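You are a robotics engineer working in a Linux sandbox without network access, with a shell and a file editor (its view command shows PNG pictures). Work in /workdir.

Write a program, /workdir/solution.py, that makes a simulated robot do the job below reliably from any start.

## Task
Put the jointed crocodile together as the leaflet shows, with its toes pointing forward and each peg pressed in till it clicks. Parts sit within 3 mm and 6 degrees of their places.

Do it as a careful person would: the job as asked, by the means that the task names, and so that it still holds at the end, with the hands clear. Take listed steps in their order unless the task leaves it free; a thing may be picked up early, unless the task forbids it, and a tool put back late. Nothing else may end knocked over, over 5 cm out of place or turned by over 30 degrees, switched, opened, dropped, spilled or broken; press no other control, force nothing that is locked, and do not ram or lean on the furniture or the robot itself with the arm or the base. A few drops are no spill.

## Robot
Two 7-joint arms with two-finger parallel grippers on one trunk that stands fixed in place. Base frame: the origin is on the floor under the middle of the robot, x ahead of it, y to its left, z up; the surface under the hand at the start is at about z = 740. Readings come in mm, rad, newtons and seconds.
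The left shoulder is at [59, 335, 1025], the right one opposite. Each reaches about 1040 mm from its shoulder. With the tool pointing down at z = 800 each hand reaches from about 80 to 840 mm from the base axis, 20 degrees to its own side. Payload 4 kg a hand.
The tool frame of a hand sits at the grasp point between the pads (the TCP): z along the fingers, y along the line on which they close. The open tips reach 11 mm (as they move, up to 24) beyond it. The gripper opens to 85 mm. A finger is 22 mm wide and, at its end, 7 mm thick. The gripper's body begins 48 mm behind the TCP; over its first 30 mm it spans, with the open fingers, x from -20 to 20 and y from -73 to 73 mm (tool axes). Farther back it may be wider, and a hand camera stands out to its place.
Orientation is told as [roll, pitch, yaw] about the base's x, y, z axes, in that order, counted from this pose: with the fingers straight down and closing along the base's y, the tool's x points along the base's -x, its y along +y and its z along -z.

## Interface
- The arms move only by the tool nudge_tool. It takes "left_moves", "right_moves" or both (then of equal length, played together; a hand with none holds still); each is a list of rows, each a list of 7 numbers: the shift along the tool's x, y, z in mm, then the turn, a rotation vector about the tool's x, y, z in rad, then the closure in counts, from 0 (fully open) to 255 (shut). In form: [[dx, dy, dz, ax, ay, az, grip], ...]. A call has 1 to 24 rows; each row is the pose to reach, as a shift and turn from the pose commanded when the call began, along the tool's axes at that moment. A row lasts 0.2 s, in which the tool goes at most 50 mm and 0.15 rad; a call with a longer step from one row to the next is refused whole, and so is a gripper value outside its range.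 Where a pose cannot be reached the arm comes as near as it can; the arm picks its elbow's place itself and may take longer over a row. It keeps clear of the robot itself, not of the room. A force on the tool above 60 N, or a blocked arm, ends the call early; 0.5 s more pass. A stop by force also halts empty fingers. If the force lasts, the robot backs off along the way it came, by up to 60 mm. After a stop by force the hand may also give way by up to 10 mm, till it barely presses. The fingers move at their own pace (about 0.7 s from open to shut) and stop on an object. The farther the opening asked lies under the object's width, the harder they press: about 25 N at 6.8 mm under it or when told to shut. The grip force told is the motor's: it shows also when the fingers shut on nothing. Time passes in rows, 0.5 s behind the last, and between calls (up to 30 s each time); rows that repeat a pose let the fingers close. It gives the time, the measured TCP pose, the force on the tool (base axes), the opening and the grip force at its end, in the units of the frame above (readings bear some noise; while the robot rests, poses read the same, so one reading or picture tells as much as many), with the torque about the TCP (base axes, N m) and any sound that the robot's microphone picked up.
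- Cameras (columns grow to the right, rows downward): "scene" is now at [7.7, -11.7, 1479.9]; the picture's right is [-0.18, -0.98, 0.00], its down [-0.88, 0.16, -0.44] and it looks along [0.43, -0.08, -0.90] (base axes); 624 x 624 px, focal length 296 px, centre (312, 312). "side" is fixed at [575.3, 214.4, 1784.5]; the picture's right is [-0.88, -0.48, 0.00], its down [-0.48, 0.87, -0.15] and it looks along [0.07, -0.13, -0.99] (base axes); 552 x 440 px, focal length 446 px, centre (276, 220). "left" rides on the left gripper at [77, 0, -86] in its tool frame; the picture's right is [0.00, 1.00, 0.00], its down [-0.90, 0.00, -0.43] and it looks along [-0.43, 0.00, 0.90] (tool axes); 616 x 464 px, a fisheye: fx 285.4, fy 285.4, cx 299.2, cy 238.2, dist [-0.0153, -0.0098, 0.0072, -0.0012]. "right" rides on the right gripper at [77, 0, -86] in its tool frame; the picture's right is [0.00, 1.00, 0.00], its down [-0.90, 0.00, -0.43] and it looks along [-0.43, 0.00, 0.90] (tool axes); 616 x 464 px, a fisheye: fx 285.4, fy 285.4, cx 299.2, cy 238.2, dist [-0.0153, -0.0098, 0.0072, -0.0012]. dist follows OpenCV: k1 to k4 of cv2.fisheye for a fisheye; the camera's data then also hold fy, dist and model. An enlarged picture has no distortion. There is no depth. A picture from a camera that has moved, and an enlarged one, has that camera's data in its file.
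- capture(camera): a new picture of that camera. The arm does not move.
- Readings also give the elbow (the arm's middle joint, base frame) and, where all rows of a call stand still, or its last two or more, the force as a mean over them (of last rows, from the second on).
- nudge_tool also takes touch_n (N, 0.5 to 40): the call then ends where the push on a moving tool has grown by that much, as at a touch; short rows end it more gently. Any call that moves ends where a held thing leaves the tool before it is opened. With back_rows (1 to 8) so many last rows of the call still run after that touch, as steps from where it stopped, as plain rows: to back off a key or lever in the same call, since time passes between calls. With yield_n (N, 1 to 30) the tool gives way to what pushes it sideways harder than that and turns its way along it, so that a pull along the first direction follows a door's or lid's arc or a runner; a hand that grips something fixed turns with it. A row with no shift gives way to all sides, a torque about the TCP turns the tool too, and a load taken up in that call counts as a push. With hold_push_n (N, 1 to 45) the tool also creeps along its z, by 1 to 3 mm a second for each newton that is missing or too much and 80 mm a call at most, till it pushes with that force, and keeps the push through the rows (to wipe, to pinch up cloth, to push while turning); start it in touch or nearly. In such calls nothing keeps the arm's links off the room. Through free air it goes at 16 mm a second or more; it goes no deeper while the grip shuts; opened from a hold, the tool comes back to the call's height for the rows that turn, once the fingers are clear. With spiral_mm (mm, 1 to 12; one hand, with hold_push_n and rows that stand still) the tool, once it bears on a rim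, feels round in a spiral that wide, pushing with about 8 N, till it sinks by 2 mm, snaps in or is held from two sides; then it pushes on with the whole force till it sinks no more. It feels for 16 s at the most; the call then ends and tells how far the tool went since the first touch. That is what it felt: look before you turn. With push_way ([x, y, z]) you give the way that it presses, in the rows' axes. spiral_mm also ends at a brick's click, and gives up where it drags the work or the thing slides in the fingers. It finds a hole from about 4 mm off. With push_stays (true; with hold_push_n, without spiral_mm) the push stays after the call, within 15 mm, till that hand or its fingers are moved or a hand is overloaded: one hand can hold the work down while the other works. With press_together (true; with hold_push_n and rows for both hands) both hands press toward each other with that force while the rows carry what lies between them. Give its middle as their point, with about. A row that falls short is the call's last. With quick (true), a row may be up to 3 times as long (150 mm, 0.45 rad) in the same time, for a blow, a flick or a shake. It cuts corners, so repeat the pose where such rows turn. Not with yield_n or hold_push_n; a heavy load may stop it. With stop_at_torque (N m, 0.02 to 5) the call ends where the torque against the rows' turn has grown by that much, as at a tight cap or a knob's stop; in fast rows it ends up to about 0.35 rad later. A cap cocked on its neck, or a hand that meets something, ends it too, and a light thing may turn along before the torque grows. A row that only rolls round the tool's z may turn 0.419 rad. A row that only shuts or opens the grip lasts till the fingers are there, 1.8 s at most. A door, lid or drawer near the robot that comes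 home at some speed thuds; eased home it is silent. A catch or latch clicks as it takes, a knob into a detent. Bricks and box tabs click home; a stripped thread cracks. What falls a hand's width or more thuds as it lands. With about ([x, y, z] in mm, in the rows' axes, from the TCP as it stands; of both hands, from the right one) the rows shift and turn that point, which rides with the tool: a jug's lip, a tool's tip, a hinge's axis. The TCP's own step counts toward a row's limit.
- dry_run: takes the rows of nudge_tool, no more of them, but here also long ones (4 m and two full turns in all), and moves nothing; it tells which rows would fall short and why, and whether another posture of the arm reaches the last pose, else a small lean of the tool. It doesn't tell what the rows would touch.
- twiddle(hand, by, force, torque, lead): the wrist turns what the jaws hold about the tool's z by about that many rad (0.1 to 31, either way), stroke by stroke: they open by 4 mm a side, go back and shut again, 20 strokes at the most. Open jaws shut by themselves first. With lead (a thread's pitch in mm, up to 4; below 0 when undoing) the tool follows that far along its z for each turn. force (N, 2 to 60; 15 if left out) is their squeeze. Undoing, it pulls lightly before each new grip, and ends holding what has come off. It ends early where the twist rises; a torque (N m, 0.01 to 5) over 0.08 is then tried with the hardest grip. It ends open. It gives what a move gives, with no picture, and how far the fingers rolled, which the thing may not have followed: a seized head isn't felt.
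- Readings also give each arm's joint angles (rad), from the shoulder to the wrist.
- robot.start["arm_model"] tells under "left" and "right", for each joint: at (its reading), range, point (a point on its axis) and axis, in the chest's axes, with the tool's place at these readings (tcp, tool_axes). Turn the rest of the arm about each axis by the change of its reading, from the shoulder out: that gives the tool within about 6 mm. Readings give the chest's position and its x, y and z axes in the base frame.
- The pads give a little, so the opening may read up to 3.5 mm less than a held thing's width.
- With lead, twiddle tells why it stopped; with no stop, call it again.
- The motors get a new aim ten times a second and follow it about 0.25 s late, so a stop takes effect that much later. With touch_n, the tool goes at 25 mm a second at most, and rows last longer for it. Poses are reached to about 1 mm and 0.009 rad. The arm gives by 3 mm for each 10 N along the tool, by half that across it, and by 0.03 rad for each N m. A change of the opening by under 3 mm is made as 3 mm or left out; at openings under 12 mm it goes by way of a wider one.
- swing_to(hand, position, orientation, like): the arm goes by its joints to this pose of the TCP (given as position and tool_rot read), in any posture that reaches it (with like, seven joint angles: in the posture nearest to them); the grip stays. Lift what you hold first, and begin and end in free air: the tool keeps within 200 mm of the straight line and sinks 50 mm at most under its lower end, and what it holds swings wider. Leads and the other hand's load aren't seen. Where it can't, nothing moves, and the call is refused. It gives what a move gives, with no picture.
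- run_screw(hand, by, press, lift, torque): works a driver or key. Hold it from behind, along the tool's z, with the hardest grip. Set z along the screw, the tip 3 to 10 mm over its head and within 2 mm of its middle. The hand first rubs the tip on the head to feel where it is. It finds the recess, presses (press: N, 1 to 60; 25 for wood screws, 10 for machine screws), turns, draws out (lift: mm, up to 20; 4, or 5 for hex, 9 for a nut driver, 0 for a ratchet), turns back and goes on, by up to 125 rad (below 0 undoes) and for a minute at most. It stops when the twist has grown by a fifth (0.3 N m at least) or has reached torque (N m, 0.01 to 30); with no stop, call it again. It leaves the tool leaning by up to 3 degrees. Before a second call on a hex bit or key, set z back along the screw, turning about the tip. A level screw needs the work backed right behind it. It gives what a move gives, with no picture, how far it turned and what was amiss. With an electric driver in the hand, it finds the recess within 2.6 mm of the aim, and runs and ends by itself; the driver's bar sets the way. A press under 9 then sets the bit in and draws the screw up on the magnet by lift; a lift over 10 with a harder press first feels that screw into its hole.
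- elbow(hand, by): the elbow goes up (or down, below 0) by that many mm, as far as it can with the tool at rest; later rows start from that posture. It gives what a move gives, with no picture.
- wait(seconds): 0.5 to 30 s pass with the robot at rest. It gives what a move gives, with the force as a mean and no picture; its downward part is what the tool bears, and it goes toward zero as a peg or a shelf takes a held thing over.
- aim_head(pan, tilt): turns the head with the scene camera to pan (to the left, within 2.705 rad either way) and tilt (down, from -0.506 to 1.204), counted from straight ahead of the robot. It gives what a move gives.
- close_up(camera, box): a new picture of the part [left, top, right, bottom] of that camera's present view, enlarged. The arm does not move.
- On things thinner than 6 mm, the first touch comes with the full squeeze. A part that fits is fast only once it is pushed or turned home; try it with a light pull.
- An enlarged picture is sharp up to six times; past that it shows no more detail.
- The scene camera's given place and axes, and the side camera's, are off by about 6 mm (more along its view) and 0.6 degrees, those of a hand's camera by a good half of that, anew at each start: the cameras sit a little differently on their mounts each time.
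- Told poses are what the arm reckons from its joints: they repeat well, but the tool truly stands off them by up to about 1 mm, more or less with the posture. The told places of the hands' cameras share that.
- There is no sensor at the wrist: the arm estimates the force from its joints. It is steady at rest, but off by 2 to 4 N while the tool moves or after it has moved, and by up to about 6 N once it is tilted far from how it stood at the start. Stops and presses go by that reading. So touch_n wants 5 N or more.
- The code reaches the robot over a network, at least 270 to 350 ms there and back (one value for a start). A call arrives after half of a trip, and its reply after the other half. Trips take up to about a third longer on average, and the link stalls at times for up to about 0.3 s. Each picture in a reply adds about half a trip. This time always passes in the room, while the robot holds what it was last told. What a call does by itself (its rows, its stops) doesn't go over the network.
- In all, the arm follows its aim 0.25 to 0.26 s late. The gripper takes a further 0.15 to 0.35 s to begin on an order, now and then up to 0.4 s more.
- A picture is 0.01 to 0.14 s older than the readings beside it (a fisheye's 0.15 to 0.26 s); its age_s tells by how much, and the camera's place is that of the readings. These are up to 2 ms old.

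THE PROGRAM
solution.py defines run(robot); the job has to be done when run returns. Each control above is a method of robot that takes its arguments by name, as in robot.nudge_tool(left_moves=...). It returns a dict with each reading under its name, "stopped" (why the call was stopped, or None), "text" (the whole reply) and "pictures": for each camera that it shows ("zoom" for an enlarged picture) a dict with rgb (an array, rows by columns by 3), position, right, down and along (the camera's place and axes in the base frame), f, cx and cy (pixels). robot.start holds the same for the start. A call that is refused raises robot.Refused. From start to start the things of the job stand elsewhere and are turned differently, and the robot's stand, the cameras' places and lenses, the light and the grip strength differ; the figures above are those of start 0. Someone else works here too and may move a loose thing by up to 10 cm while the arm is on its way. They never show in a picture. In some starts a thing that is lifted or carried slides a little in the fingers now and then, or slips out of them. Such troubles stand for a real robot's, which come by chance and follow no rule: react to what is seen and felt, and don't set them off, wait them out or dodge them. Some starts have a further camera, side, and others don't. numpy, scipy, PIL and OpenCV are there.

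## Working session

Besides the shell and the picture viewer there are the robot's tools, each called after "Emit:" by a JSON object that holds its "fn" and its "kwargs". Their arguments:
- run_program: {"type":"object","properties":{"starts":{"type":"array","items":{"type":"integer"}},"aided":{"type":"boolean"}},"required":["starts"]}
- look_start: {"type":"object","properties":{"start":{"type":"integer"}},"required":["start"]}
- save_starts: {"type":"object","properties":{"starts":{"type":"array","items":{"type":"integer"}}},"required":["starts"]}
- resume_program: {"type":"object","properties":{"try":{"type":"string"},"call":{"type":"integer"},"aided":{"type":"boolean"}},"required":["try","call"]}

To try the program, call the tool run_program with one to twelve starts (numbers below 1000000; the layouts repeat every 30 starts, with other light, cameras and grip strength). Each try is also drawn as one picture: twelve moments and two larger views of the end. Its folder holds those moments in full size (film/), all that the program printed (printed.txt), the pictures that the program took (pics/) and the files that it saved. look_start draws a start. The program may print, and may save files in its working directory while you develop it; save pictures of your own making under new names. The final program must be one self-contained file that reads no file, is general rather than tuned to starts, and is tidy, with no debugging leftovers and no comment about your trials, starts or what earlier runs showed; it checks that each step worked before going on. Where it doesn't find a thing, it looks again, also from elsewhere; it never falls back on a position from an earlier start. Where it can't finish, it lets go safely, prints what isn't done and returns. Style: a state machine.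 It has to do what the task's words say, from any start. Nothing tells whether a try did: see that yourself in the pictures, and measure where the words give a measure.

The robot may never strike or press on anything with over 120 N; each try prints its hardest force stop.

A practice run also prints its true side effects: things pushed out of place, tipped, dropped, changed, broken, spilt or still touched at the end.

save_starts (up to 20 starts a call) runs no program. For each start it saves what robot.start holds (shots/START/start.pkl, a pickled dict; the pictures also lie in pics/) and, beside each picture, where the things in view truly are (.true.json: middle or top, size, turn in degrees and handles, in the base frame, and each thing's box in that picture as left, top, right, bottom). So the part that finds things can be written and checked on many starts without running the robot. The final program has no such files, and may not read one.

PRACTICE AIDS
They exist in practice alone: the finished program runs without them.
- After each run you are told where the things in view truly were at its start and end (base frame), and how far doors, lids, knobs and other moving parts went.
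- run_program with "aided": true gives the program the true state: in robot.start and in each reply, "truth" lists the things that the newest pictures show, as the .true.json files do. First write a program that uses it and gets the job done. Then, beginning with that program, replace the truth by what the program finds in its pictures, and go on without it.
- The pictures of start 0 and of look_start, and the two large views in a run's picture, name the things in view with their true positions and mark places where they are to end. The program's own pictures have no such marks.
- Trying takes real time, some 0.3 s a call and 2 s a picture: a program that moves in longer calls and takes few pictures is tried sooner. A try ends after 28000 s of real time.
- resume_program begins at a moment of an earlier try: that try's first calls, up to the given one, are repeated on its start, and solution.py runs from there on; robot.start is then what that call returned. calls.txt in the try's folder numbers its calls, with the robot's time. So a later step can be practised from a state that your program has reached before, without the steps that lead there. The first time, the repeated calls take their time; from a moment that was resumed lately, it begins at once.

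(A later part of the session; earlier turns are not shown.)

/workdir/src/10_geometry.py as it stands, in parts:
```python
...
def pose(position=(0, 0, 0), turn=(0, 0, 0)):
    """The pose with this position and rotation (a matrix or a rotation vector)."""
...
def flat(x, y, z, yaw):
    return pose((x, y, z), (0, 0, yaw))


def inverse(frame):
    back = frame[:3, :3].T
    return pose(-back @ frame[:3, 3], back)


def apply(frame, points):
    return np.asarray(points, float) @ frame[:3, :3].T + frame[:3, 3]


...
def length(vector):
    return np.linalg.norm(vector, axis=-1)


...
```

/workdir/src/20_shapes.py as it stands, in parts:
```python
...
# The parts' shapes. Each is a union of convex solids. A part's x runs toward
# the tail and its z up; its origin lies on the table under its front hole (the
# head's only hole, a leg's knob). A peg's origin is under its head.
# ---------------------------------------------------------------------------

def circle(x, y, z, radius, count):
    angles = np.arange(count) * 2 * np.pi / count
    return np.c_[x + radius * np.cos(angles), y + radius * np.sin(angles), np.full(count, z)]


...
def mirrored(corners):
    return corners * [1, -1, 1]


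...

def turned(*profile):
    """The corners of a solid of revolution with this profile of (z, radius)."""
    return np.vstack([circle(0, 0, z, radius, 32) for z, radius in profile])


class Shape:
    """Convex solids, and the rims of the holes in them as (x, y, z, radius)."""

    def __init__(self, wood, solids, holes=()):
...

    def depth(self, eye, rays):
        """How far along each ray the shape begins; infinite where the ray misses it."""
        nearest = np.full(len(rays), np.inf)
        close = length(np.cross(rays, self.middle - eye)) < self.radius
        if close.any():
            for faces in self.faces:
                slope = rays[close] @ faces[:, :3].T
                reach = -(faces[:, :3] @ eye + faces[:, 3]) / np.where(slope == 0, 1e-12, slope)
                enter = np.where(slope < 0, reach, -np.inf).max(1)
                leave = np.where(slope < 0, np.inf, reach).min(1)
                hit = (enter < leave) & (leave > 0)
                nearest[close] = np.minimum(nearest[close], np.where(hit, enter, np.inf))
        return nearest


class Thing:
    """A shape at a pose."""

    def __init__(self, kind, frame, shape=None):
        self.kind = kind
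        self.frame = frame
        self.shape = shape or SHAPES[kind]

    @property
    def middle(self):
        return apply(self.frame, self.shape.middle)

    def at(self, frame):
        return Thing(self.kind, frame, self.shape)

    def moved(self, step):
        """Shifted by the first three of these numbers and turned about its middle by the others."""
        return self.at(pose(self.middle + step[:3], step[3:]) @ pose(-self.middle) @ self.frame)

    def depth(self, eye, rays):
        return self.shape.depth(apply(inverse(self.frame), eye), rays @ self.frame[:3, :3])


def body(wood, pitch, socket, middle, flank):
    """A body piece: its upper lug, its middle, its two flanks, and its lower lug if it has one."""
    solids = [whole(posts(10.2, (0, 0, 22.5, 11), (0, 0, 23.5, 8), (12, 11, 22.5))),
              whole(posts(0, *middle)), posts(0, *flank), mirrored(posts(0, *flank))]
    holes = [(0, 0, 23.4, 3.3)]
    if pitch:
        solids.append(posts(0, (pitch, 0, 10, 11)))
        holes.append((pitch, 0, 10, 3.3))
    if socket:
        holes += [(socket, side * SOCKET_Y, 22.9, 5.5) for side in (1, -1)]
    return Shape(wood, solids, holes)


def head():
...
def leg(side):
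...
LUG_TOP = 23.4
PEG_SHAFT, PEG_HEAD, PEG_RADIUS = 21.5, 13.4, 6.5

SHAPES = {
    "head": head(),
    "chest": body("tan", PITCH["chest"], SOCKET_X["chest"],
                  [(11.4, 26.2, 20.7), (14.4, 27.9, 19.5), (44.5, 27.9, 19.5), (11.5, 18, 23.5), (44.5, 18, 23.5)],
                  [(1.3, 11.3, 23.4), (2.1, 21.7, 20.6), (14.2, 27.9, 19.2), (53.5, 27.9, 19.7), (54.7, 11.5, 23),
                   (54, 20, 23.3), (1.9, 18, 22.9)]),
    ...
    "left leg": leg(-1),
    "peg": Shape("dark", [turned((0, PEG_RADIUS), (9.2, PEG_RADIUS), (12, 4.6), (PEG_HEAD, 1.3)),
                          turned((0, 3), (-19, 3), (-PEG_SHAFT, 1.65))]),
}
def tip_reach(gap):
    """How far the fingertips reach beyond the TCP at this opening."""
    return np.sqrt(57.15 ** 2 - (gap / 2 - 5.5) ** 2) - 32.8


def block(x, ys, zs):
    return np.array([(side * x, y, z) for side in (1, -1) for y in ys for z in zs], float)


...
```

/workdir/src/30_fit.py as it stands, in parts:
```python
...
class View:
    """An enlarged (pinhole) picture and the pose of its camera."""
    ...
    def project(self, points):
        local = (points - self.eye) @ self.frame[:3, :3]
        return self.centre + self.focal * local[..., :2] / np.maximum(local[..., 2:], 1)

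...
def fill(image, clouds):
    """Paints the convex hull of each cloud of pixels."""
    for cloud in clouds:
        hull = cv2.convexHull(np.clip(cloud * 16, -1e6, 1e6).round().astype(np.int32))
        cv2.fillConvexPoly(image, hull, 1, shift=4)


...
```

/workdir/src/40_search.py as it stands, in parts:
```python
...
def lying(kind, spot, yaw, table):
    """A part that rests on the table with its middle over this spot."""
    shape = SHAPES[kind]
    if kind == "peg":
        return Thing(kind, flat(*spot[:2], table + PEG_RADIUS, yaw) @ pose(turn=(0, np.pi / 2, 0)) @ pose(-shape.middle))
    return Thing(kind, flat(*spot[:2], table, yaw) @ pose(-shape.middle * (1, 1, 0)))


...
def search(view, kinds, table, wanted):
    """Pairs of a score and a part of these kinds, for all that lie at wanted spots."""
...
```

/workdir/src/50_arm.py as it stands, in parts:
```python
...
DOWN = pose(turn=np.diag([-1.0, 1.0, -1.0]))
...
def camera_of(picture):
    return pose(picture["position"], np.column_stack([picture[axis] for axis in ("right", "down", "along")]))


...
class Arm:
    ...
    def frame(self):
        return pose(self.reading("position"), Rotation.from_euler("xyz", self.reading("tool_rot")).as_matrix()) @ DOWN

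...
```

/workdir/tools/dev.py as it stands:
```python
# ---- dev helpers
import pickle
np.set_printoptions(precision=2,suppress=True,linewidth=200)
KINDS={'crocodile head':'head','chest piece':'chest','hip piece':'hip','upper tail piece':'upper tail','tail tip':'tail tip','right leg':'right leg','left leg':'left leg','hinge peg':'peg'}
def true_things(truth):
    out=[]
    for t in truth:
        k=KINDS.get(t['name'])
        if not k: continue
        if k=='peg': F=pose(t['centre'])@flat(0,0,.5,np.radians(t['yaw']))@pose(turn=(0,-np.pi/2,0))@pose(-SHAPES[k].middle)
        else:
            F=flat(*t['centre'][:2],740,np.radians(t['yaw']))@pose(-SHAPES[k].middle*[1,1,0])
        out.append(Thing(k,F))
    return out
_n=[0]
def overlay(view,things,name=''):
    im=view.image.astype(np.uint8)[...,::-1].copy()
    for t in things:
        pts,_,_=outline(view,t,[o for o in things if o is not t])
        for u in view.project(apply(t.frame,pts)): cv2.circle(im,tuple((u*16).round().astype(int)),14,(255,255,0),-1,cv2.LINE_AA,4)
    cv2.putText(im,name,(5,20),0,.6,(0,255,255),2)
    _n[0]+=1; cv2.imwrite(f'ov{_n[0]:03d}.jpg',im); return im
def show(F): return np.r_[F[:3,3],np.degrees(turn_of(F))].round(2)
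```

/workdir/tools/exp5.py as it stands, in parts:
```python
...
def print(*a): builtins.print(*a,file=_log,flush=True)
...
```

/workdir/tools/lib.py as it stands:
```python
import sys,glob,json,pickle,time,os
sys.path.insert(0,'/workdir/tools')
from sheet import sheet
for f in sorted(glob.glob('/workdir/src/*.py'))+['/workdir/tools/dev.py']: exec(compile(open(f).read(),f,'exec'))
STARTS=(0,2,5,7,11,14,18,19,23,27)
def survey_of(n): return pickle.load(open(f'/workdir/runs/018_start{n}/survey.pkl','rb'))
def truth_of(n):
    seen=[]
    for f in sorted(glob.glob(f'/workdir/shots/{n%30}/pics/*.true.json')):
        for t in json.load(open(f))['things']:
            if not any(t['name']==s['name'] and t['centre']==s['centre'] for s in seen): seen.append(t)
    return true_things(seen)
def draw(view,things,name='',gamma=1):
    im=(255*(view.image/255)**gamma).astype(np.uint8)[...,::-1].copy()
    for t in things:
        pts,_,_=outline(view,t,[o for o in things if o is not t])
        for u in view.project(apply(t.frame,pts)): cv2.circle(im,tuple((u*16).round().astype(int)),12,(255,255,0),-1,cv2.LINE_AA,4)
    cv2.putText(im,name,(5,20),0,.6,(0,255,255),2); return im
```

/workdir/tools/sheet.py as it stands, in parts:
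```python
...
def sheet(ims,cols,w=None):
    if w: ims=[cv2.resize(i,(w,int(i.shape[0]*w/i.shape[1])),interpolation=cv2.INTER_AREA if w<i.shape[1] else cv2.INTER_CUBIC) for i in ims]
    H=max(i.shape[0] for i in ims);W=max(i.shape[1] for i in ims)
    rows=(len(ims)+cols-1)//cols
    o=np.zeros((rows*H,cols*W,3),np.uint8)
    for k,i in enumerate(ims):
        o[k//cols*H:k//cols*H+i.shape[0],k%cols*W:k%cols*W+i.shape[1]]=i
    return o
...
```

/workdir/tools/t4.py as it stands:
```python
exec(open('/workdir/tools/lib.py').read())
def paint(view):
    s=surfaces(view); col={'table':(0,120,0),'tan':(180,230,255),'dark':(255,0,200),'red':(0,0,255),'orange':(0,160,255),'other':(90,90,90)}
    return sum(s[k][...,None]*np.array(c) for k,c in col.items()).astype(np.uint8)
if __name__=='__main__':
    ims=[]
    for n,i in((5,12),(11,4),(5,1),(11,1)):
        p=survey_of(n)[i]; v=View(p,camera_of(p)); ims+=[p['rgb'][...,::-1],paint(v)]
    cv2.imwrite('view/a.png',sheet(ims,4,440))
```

View /workdir/view/a.png

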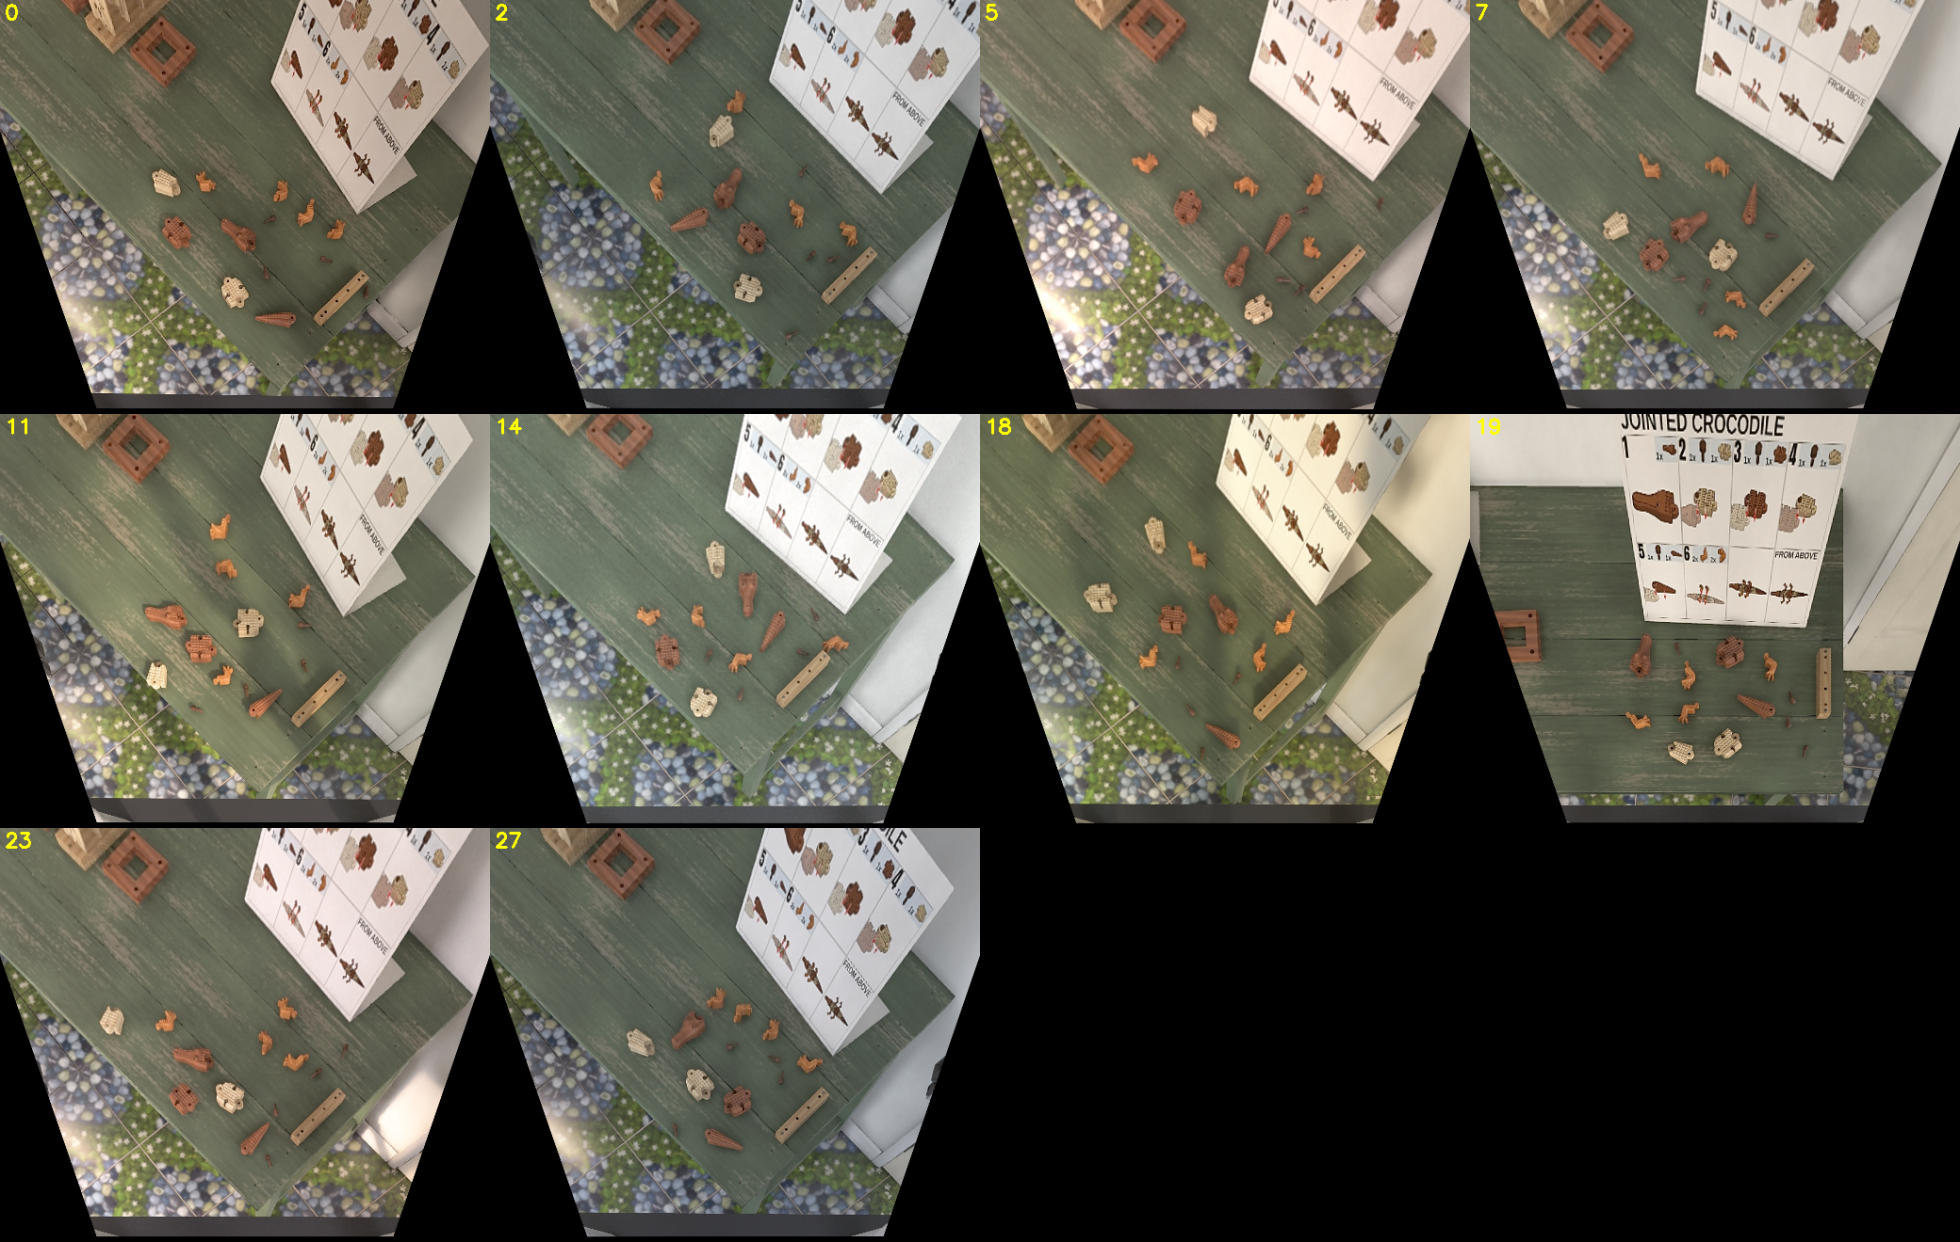

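```bash
cd /workdir; cat tools/orb.py | head -40; grep -n "def mkview" -A8 tools/fitmodel.py; ls runs/014_start25 runs/014_start25/film | head -60; cat tools/sheet.py
```

```text
import sys,pickle; sys.path.insert(0,'/workdir/tools')
from base import *
D=pickle.load(open('/workdir/data/orbit.pkl','rb'))['views']; P2,A2=pickle.load(open('/workdir/data/cams.pkl','rb'))
for v,p,A in zip(D,P2,A2):
    v['img']=cv2.imdecode(v['pic']['rgb'],1)
    v['pic']['position']=p-[0,0,740.82 if v['h']=='right' else 739.88]
    for k,n in enumerate(('right','down','along')): v['pic'][n]=A[:,k]
NAMES=['chest','tail','rleg','lleg','peg','head','hip','upper']
def toW(g,X):
    t=D[20*g]['t']; return X@Rz(np.radians(t['yaw'])).T+[t['centre'][0],t['centre'][1],0]
13:def mkview(v):
14-    p=dict(v['pic']); p['rgb']=v['img']; p['cx']+=.5; p['cy']+=.5
15-    return View(p,pose(p['position'],np.stack([p[k] for k in('right','down','along')],1)))
16-def pack(m): return np.array([v for mode,b,rows in m for v in [b]+[x for r in rows for x in r]],float)
17-def unpack(m,x):
18-    it=iter(x); return [(mode,next(it),[[next(it) for _ in r] for r in rows]) for mode,b,rows in m]
19-def sig(m):
20-    o=[]
21-    for mode,b,rows in m:
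runs/014_start25:
calls.txt
film
film.png
ov001.jpg
ov002.jpg
ov003.jpg
ov004.jpg
ov005.jpg
ov006.jpg
ov007.jpg
ov008.jpg
ov009.jpg
ov010.jpg
ov011.jpg
ov012.jpg
ov013.jpg
ov014.jpg
ov015.jpg
ov016.jpg
ov017.jpg
ov018.jpg
ov019.jpg
ov020.jpg
ov021.jpg
ov022.jpg
ov023.jpg
ov024.jpg
ov025.jpg
ov026.jpg
ov027.jpg
ov028.jpg
ov029.jpg
ov030.jpg
ov031.jpg
ov032.jpg
ov033.jpg
ov034.jpg
ov035.jpg
ov036.jpg
ov037.jpg
ov038.jpg
ov039.jpg
pics
printed.txt
solution.py

runs/014_start25/film:
00_0s.png
01_20s.png
02_38s.png
03_55s.png
04_72s.png
05_92s.png
06_106s.png
07_132s.png
08_159s.png
09_189s.png
10_224s.png
11_252s.png
import cv2,numpy as np,sys
def sheet(ims,cols,w=None):
    if w: ims=[cv2.resize(i,(w,int(i.shape[0]*w/i.shape[1])),interpolation=cv2.INTER_AREA if w<i.shape[1] else cv2.INTER_CUBIC) for i in ims]
    H=max(i.shape[0] for i in ims);W=max(i.shape[1] for i in ims)
    rows=(len(ims)+cols-1)//cols
    o=np.zeros((rows*H,cols*W,3),np.uint8)
    for k,i in enumerate(ims):
        o[k//cols*H:k//cols*H+i.shape[0],k%cols*W:k%cols*W+i.shape[1]]=i
    return o
if __name__=='__main__':
    out=sys.argv[1];cols=int(sys.argv[2]);w=int(sys.argv[3])
    ims=[]
    for f in sys.argv[4:]:
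        i=cv2.imread(f); ims.append(i)
    cv2.imwrite(out,sheet(ims,cols,w or None))
```

```bash
cd /workdir; python3 - <<'E'
import re
s=open('src/20_shapes.py').read()
s=s.replace("""# the tail and its z up; its origin lies on the table under its front hole (the
# head's only hole, a leg's knob). A peg's origin is under its head.""","""# the tail and its z up; its origin lies on the table under its front hole (the
# head's only hole, a leg's knob). A peg lies with its x toward its head, and
# its origin is on the table under the place where its head and shaft meet.""")
s=s.replace('''def turned(*profile):
    """The corners of a solid of revolution with this profile of (z, radius)."""
    return np.vstack([circle(0, 0, z, radius, 32) for z, radius in profile])
''','''def turned(*profile):
    """The corners of a solid of revolution with this profile of (z, radius)."""
    return np.vstack([circle(0, 0, z, radius, 32) for z, radius in profile])


def block(xs, ys, zs):
    return np.array([(x, y, z) for x in xs for y in ys for z in zs], float)
''')
s=s.replace('''    def depth(self, eye, rays):
        """How far along each ray''','''    @cached_property
    def skin(self):
        """Points strewn over the solids' edges and faces."""
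        lines = [np.linspace(solid[first], solid[second], int(length(solid[first] - solid[second]) / 4) + 2)
                 for solid in self.solids for first, second, _ in ConvexHull(solid).simplices]
        return np.unique(np.vstack(lines + self.solids).round(), axis=0)

    def distance(self, points):
        """About how far each point is from the shape; below zero inside it."""
        return np.min([(points @ faces[:, :3].T + faces[:, 3]).max(-1) for faces in self.faces], 0)

    def depth(self, eye, rays):
        """How far along each ray''')
s=s.replace('''    def at(self, frame):''','''    @property
    def skin(self):
        return apply(self.frame, self.shape.skin)

    def at(self, frame):''')
s=s.replace('''        return self.shape.depth(apply(inverse(self.frame), eye), rays @ self.frame[:3, :3])
''','''        return self.shape.depth(apply(inverse(self.frame), eye), rays @ self.frame[:3, :3])

    def distance(self, points):
        return self.shape.distance(apply(inverse(self.frame), points))


def clearance(points, things, enough):
    """The least distance from these points to these things, where it is less than enough."""
    least = enough
    for thing in things:
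        near = points[length(points - thing.middle) < thing.shape.radius + enough]
        if len(near):
            least = min(least, thing.distance(near).min())
    return least
''')
s=s.replace('''PEG_SHAFT, PEG_HEAD, PEG_RADIUS = 21.5, 13.4, 6.5
''','''PEG_SHAFT, PEG_HEAD, PEG_RADIUS = 21.5, 13.4, 6.5
PEG_AXIS = pose((0, 0, PEG_RADIUS), (0, np.pi / 2, 0))
''')
s=s.replace('''    "peg": Shape("dark", [turned((0, PEG_RADIUS), (9.2, PEG_RADIUS), (12, 4.6), (PEG_HEAD, 1.3)),
                          turned((0, 3), (-19, 3), (-PEG_SHAFT, 1.65))]),''','''    "peg": Shape("dark", [apply(PEG_AXIS, turned((0, PEG_RADIUS), (9.2, PEG_RADIUS), (12, 4.6), (PEG_HEAD, 1.3))),
                          apply(PEG_AXIS, turned((0, 3), (-19, 3), (-PEG_SHAFT, 1.65)))]),''')
i=s.index('def block(x, ys, zs):')
s=s[:i]+'''def slab(x, ys, zs):
    return block((-x, x), ys, zs)


@cache
def gripper(gap):
    """The fingers and the gripper's body in the tool's axes, a little oversize."""
    tip, inner = tip_reach(gap), gap / 2
    pad = slab(11.5, (inner, inner + 8), (tip + 0.5, tip - 38))
    knuckle = np.vstack([slab(8, (inner + 7,), (tip - 8,)), slab(14, (inner + 1, inner + 18), (tip - 38,)),
                         slab(14, (inner + 1, inner + 33), (tip - 55,))])
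    links = np.vstack([slab(20, (inner + 2, inner + 35), (tip - 42,)), slab(20, (0, 70), (-70,))])
    solids = [pad, knuckle, links]
    return Shape("plastic", solids + [mirrored(solid) for solid in solids] + [slab(24, (-45, 45), (-46, -80))])


WRIST = Shape("plastic", [slab(45, (-45, 45), (-80, -300)), block((30, 105), (-50, 50), (-75, -160))])
'''
open('src/20_shapes.py','w').write(s)
s=open('src/10_geometry.py').read()
s=s.replace("import cv2\n","from functools import cache, cached_property\n\nimport cv2\n",1)
open('src/10_geometry.py','w').write(s)
s=open('src/40_search.py').read()
s=s.replace('''    shape = SHAPES[kind]
    if kind == "peg":
        return Thing(kind, flat(*spot[:2], table + PEG_RADIUS, yaw) @ pose(turn=(0, np.pi / 2, 0)) @ pose(-shape.middle))
    return Thing(kind, flat(*spot[:2], table, yaw) @ pose(-shape.middle * (1, 1, 0)))''','''    return Thing(kind, flat(*spot[:2], table, yaw) @ pose(-SHAPES[kind].middle * (1, 1, 0)))''')
open('src/40_search.py','w').write(s)
s=open('tools/dev.py').read()
s=s.replace("if k=='peg': F=pose(t['centre'])@flat(0,0,.5,np.radians(t['yaw']))@pose(turn=(0,-np.pi/2,0))@pose(-SHAPES[k].middle)","if k=='peg': F=flat(*t['centre'][:2],740,np.radians(t['yaw']+180))@pose(-SHAPES[k].middle*[1,1,0])")
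open('tools/dev.py','w').write(s)
E
python3 --version; grep -n "peg" tools/dev.py
cat > tools/t7.py <<'E'
exec(open('/workdir/tools/lib.py').read())
ims=[]
for n in (0,3,8,12):
    d=pickle.load(open(f'shots/{n}/start.pkl','rb'))
    for cam in ('scene','side'):
        if cam not in d['pictures']: continue
        p=d['pictures'][cam]; v=View(p,camera_of(p)); Z=4
        for side in('left','right'):
            F=pose(d[side+'_position'],Rotation.from_euler('xyz',d[side+'_tool_rot']).as_matrix())@DOWN
            c=v.project(apply(F,(20,0,-90))).round().astype(int); R=60
            im=cv2.copyMakeBorder(p['rgb'][...,::-1],200,200,200,200,0)[c[1]+200-R:c[1]+200+R,c[0]+200-R:c[0]+200+R]
            if im.shape[:2]!=(2*R,2*R): continue
            im=cv2.resize((255*(im/255)**.6).astype(np.uint8),None,fx=Z,fy=Z,interpolation=cv2.INTER_CUBIC)
            for s in WRIST.solids:
                u=(v.project(apply(F,s))-c+R+.5)*Z
                for i in range(8):
                    for j in range(i):
                        if bin(i^j).count('1')==1: cv2.line(im,tuple(u[i].astype(int)),tuple(u[j].astype(int)),(0,255,255),1)
            ims.append(im)
cv2.imwrite('view/a.png',sheet(ims[:8],4,400))
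E
python3 tools/t7.py
```

```text
Python 3.13.15
4:KINDS={'crocodile head':'head','chest piece':'chest','hip piece':'hip','upper tail piece':'upper tail','tail tip':'tail tip','right leg':'right leg','left leg':'left leg','hinge peg':'peg'}
10:        if k=='peg': F=flat(*t['centre'][:2],740,np.radians(t['yaw']+180))@pose(-SHAPES[k].middle*[1,1,0])
```

View /workdir/view/a.png

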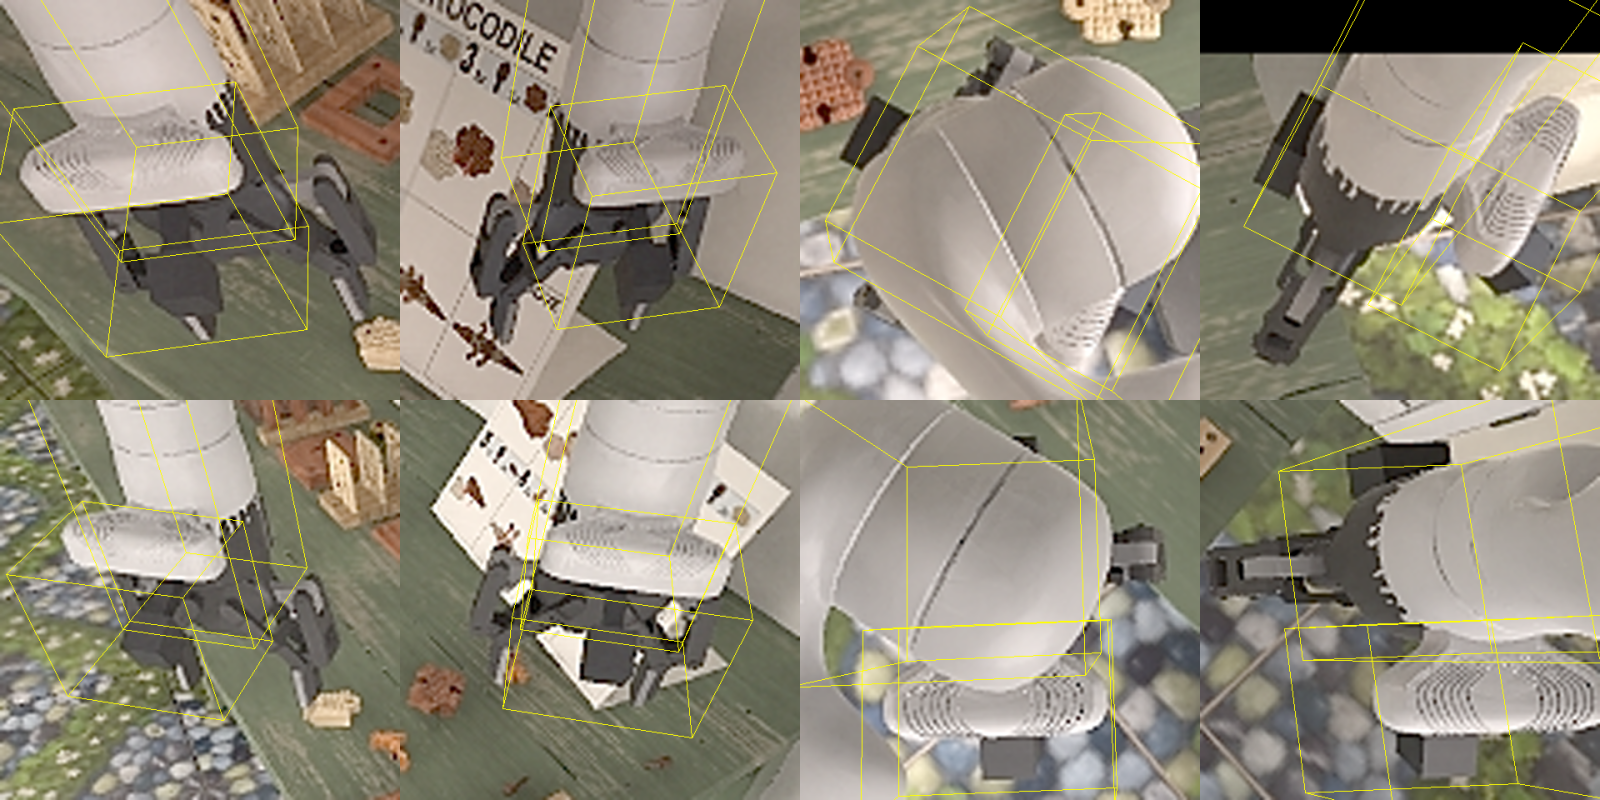

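```bash
cd /workdir; python3 - <<'E'
s=open('src/20_shapes.py').read()
i=s.index('WRIST = ')
s=s[:i]+'''WRIST = Shape("plastic", [slab(40, (-45, 45), (-80, -115)), block((-62, 75), (-48, 48), (-115, -300)),
                          block((30, 100), (-20, 20), (-72, -115))])
'''
open('src/20_shapes.py','w').write(s)
E
cat > tools/t8.py <<'E'
exec(open('/workdir/tools/t4.py').read().split("if __name__")[0])
import importlib; orb=importlib.import_module('orb')
KN=['chest','tail tip','right leg','left leg','peg','head','hip','upper tail']
ims=[]
for g,k in enumerate(KN):
    t=orb.D[20*g]['t']; res=[]
    for v in orb.D[20*g:20*g+20:2]:
        p=dict(v['pic']); p['rgb']=v['img']; p['cx']+=.5; p['cy']+=.5
        view=View(p,camera_of(p)); view.blockers=[Thing('gripper',view.frame@inverse(pose((77,0,-86),np.array([[0,1,0],[-.9026,0,-.4305],[-.4305,0,.9026]]).T)),gripper(85))]
        t0=time.time(); F=search(view,[k],0,lambda s:length(s[:2]-t['centre'][:2])<45)
        res.append((round(float(max([s for s,_ in F],default=0)),2),len(F)))
    ims+=[p['rgb'][...,::-1],paint(view)]
    print(k,res,round(time.time()-t0,1))
cv2.imwrite('view/a.png',sheet(ims,8,240))
E
python3 tools/t8.py
```

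```text
chest [(0.86, 1), (0.9, 1), (0.89, 1), (0.92, 1), (0.94, 1), (0.93, 1), (0.91, 1), (0.83, 1), (0.87, 1), (0.9, 1)] 0.4
tail tip [(0.92, 1), (0.89, 1), (0.77, 1), (0.89, 1), (0.93, 1), (0.93, 1), (0.87, 1), (0.9, 1), (0.93, 1), (0.89, 1)] 0.4
right leg [(0.92, 1), (0.91, 1), (0.9, 1), (0.91, 1), (0.92, 1), (0.91, 1), (0.9, 1), (0.92, 1), (0.92, 1), (0.82, 1)] 0.4
left leg [(0.92, 1), (0.9, 1), (0.88, 1), (0.89, 1), (0.91, 1), (0.91, 1), (0.9, 1), (0.92, 1), (0.92, 1), (0.9, 1)] 0.4
peg [(0.87, 1), (0.81, 1), (0.71, 1), (0.89, 1), (0.85, 1), (0.87, 1), (0.86, 1), (0.86, 1), (0.87, 1), (0.85, 1)] 0.3
head [(0.9, 1), (0.94, 1), (0.87, 1), (0.8, 1), (0.91, 1), (0.89, 1), (0.88, 1), (0.89, 1), (0.94, 1), (0.93, 1)] 0.5
hip [(0.82, 1), (0.9, 1), (0.86, 1), (0.79, 1), (0.84, 1), (0.81, 1), (0.85, 1), (0.87, 1), (0.88, 1), (0.83, 1)] 0.4
upper tail [(0.9, 1), (0.87, 1), (0.91, 1), (0.95, 1), (0.93, 1), (0.9, 1), (0.96, 1), (0.96, 1), (0.96, 1), (0.89, 1)] 0.4
```

```bash
cd /workdir; cat > tools/t9.py <<'E'
exec(open('/workdir/tools/lib.py').read())
Z=5
def mask(k):
    m=np.zeros((130*Z,220*Z),np.uint8); fill(m,[(s[:,:2]+(110,65))*Z for s in SHAPES[k].solids]); return m
def contour(k):
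    c=max(cv2.findContours(mask(k),cv2.RETR_EXTERNAL,cv2.CHAIN_APPROX_NONE)[0],key=len)[:,0]; return c/Z-(110,65)
def ev(P,x,y,h):
    h=np.radians(h); ex=np.array([np.cos(h),np.sin(h)]); ey=np.array([-ex[1],ex[0]]); Q=np.c_[(P-(x,y))@ex,(P-(x,y))@ey]
    B=Q[np.abs(Q[:,0])<=11]; lo,hi=B[:,1].min(),B[:,1].max()
    a=B[B[:,1]<lo+.7,0]; b=B[B[:,1]>hi-.7,0]
    return np.array((x,y))+ey*(lo+hi)/2,hi-lo,(a.min(),a.max()),(b.min(),b.max())
G={'head':[(-15,0,0),(-78,0,0),(-25,0,25),(-25,0,-25)],'chest':[(28,0,0),(28,0,90),(28,0,45),(28,0,-45)],'hip':[(22,0,0),(28,0,90),(28,0,45),(28,0,-45)],
'upper tail':[(16,0,0),(25,0,90),(25,0,49),(25,0,-49)],'tail tip':[(22,0,0),(55,0,0)],'right leg':[(-1.5,35.5,69.4),(-3,27,5),(2,22,-50),(0,18,-60)],'peg':[(-14,0,0),(3,0,0),(-4,0,90)]}
ims=[]
for k,gs in G.items():
    P=contour(k); im=cv2.cvtColor(mask(k)*120,cv2.COLOR_GRAY2BGR)
    for i,(x,y,h) in enumerate(gs):
        c,w,a,b=ev(P,x,y,h); print(k,c.round(1),h,round(w,1),np.round(a),np.round(b))
        for s in(1,-1):
            q=apply(flat(*c,0,np.radians(h)),[(-11,s*w/2,0),(11,s*w/2,0)])[:,:2]; q=((q+(110,65))*Z).astype(int)
            cv2.line(im,tuple(q[0]),tuple(q[1]),[(0,255,0),(0,255,255),(255,0,255),(255,200,0)][i],3)
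    ims.append(im)
cv2.imwrite('view/a.png',sheet(ims,3,520))
E
python3 tools/t9.py
```

```text
head [-15.   0.] 0 46.0 [-11.  10.] [-11.  10.]
head [-78.    0.1] 0 25.0 [-9.  6.] [-8.  4.]
head [-23.6  -3. ] 25 52.6 [ 9. 11.] [-11.   2.]
head [-23.6   3. ] -25 52.6 [-11.   2.] [ 9. 11.]
chest [28.   0.1] 0 55.8 [-11.  11.] [-11.  11.]
chest [16.8  0. ] 90 55.6 [-11.  11.] [-4.  4.]
chest [29.4 -1.4] 45 71.6 [-2. -1.] [-4. -1.]
chest [29.6  1.5] -45 71.4 [-4. -1.] [-2. -1.]
hip [22.   0.1] 0 55.8 [-11.  11.] [-11.  11.]
hip [16.8  0. ] 90 55.6 [-11.  11.] [-4.  4.]
hip [27.2  0.8] 45 73.3 [-0.  1.] [1. 2.]
hip [27.2 -0.8] -45 73.1 [1. 2.] [-0.  1.]
upper tail [16.  0.] 0 46.0 [-11.  -6.] [-11.  -6.]
upper tail [13.8  0. ] 90 49.6 [-11.  11.] [-4.  4.]
upper tail [23.6  1.2] 49 61.5 [2. 3.] [2. 3.]
upper tail [23.7 -1.1] -49 61.4 [2. 3.] [2. 3.]
tail tip [22. -0.] 0 31.2 [-11.  -6.] [-11.  -6.]
tail tip [55.  0.] 0 22.0 [-11.  -6.] [-11.  -6.]
right leg [-1.5 35.5] 69.4 39.1 [-7.  1.] [-3. 11.]
right leg [-2.9 26.2] 5 62.9 [-2.  3.] [-1.  2.]
right leg [ 1.7 21.8] -50 34.9 [11. 11.] [-7.  3.]
right leg [ 4.1 20.4] -60 31.5 [11. 11.] [-8. -2.]
peg [-14.   0.] 0 6.0 [-6. 11.] [-6. 11.]
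peg [3.  0.1] 0 13.0 [-3.  7.] [-3.  7.]
peg [-4.  0.] 90 34.8 [-3.  3.] [-2.  2.]
```

View /workdir/view/a.png

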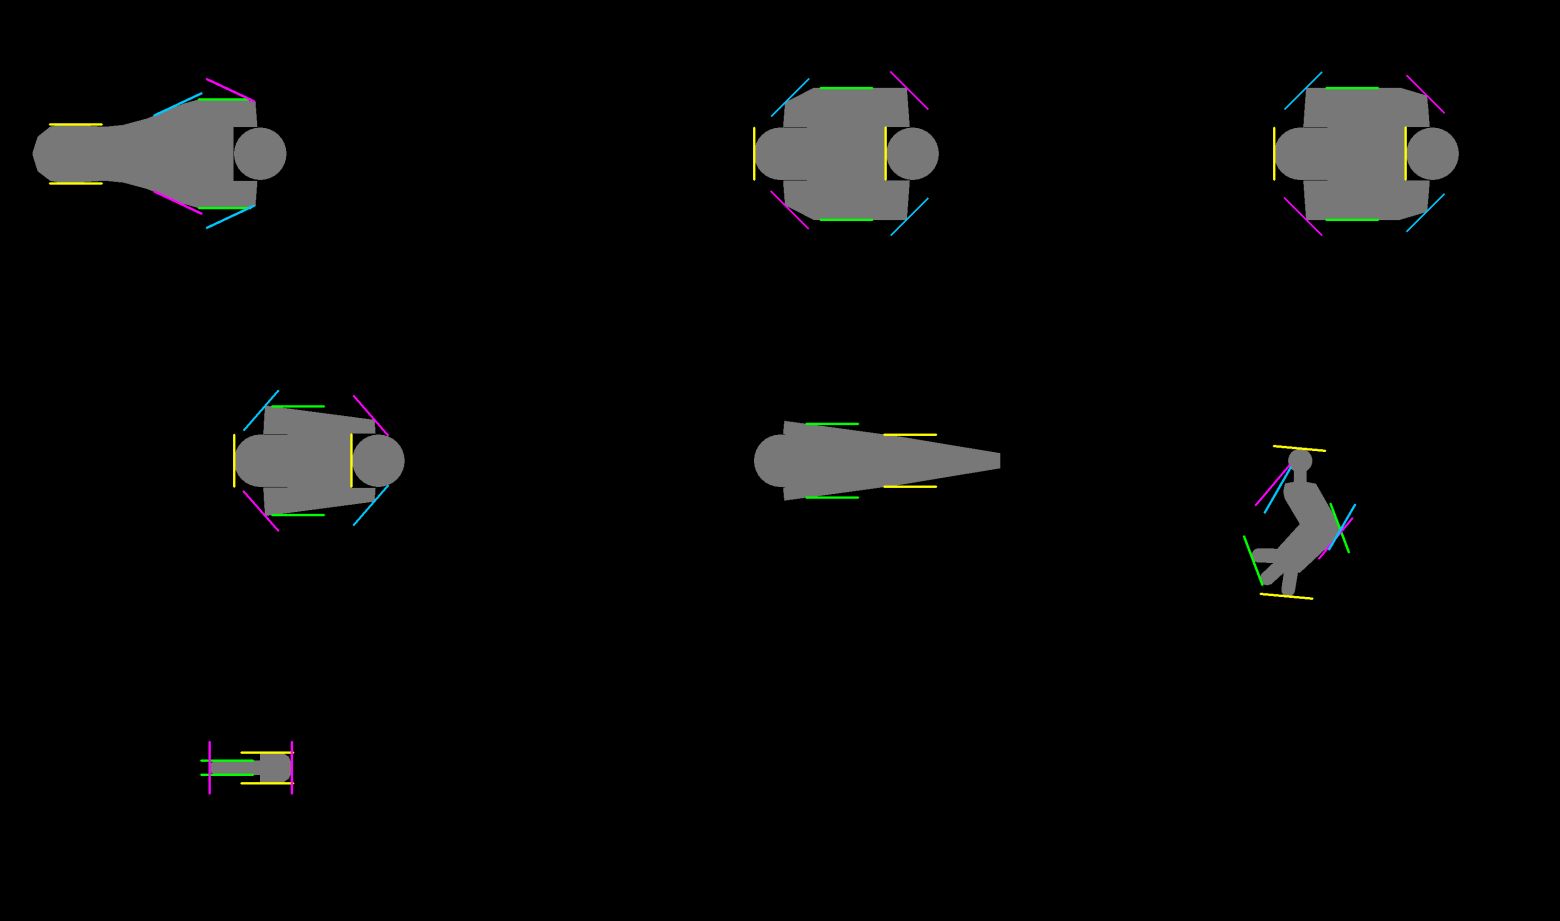

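```bash
cd /workdir; cat > tools/t9b.py <<'E'
exec(open('/workdir/tools/t9.py').read().split("G={")[0])
P=contour('right leg'); leg=Thing('right leg',np.eye(4)); R=[]
for h in range(-70,-25,5):
    for s in range(-10,11,2):
        x,y=np.array([3,22])+s*np.array([np.cos(np.radians(h)),np.sin(np.radians(h))])
        c,w,a,b=ev(P,x,y,h); T=flat(*c,2+tip_reach(w),np.radians(h))@np.eye(4)@DOWN
        cl=leg.distance(apply(T,gripper(round(w+10)).skin)).min()
        off=max(a[0]-b[1],b[0]-a[1],0)
        if off<6 and max(abs(np.mean(a)),abs(np.mean(b)))<9: R.append((h,s,c.round(1),round(w,1),np.round(a),np.round(b),round(cl,1)))
for r in R: print(*r)
# neighbours of a seated leg
for dx in(52,-52):
    for g in(39,45,49):
        T=flat(-1.5,35.5,2+tip_reach(39),np.radians(69.4))@DOWN
        print(dx,g,Thing('right leg',pose((dx,0,0))).distance(apply(T,gripper(g).skin)).min().round(1),Thing('chest',pose((-30,-19,0))).distance(apply(T,gripper(g).skin)).min().round(1))
print(len(gripper(45).skin),len(WRIST.skin),len(SHAPES['chest'].skin))
E
python3 tools/t9b.py
```

```text
-70 -2 [ 3.4 24.3] 28.4 [ 7. 11.] [-5.  1.] 4.5
-70 0 [ 4.1 22.4] 28.4 [5. 9.] [-7. -1.] 5.6
-70 2 [ 4.8 20.5] 28.4 [3. 7.] [-9. -3.] 6.2
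-70 4 [ 5.5 18.6] 28.4 [1. 5.] [-11.  -5.] 5.5
-65 -2 [ 3.1 24.2] 29.3 [ 6. 10.] [-5.  2.] 5.4
-65 0 [ 3.9 22.4] 29.3 [4. 8.] [-7. -0.] 7.0
-65 2 [ 4.7 20.6] 29.3 [2. 6.] [-9. -2.] 6.9
-60 -4 [ 1.7 25.9] 30.2 [ 7. 10.] [-2.  4.] 4.7
-60 -2 [ 2.7 24.2] 30.2 [5. 8.] [-4.  2.] 6.2
-60 0 [ 3.7 22.4] 30.2 [3. 6.] [-6.  0.] 7.1
-55 -4 [ 1.3 25.7] 30.8 [7. 9.] [-2.  5.] 5.5
-55 -2 [ 2.4 24.1] 30.8 [5. 7.] [-4.  3.] 6.8
-55 0 [ 3.6 22.4] 30.8 [ 3. 11.] [-6.  1.] 6.4
-50 -4 [ 0.9 25.5] 31.4 [6. 8.] [-3.  6.] 6.1
-50 -2 [ 2.2 23.9] 31.4 [ 4. 11.] [-5.  4.] 5.9
-45 -6 [-0.8 26.6] 31.7 [7. 9.] [-11.   8.] 5.9
-45 -4 [ 0.6 25.2] 31.7 [ 5. 11.] [-11.   6.] 5.8
-40 -8 [-2.5 27.9] 32.8 [ 8. 10.] [-11.   4.] 4.3
-40 -6 [-1.  26.6] 32.8 [6. 8.] [-11.   2.] 5.6
-35 8 [ 7.3 14.2] 41.8 [-0.  5.] [-11.  -6.] 5.0
-35 10 [ 8.9 12.9] 41.5 [-2.  3.] [-11.  -7.] 5.1
52 39 3.5 5.5
52 45 2.5 4.8
52 49 2.1 4.1
-52 39 4.9 5.5
-52 45 3.7 4.8
-52 49 2.7 4.1
709 685 823
```

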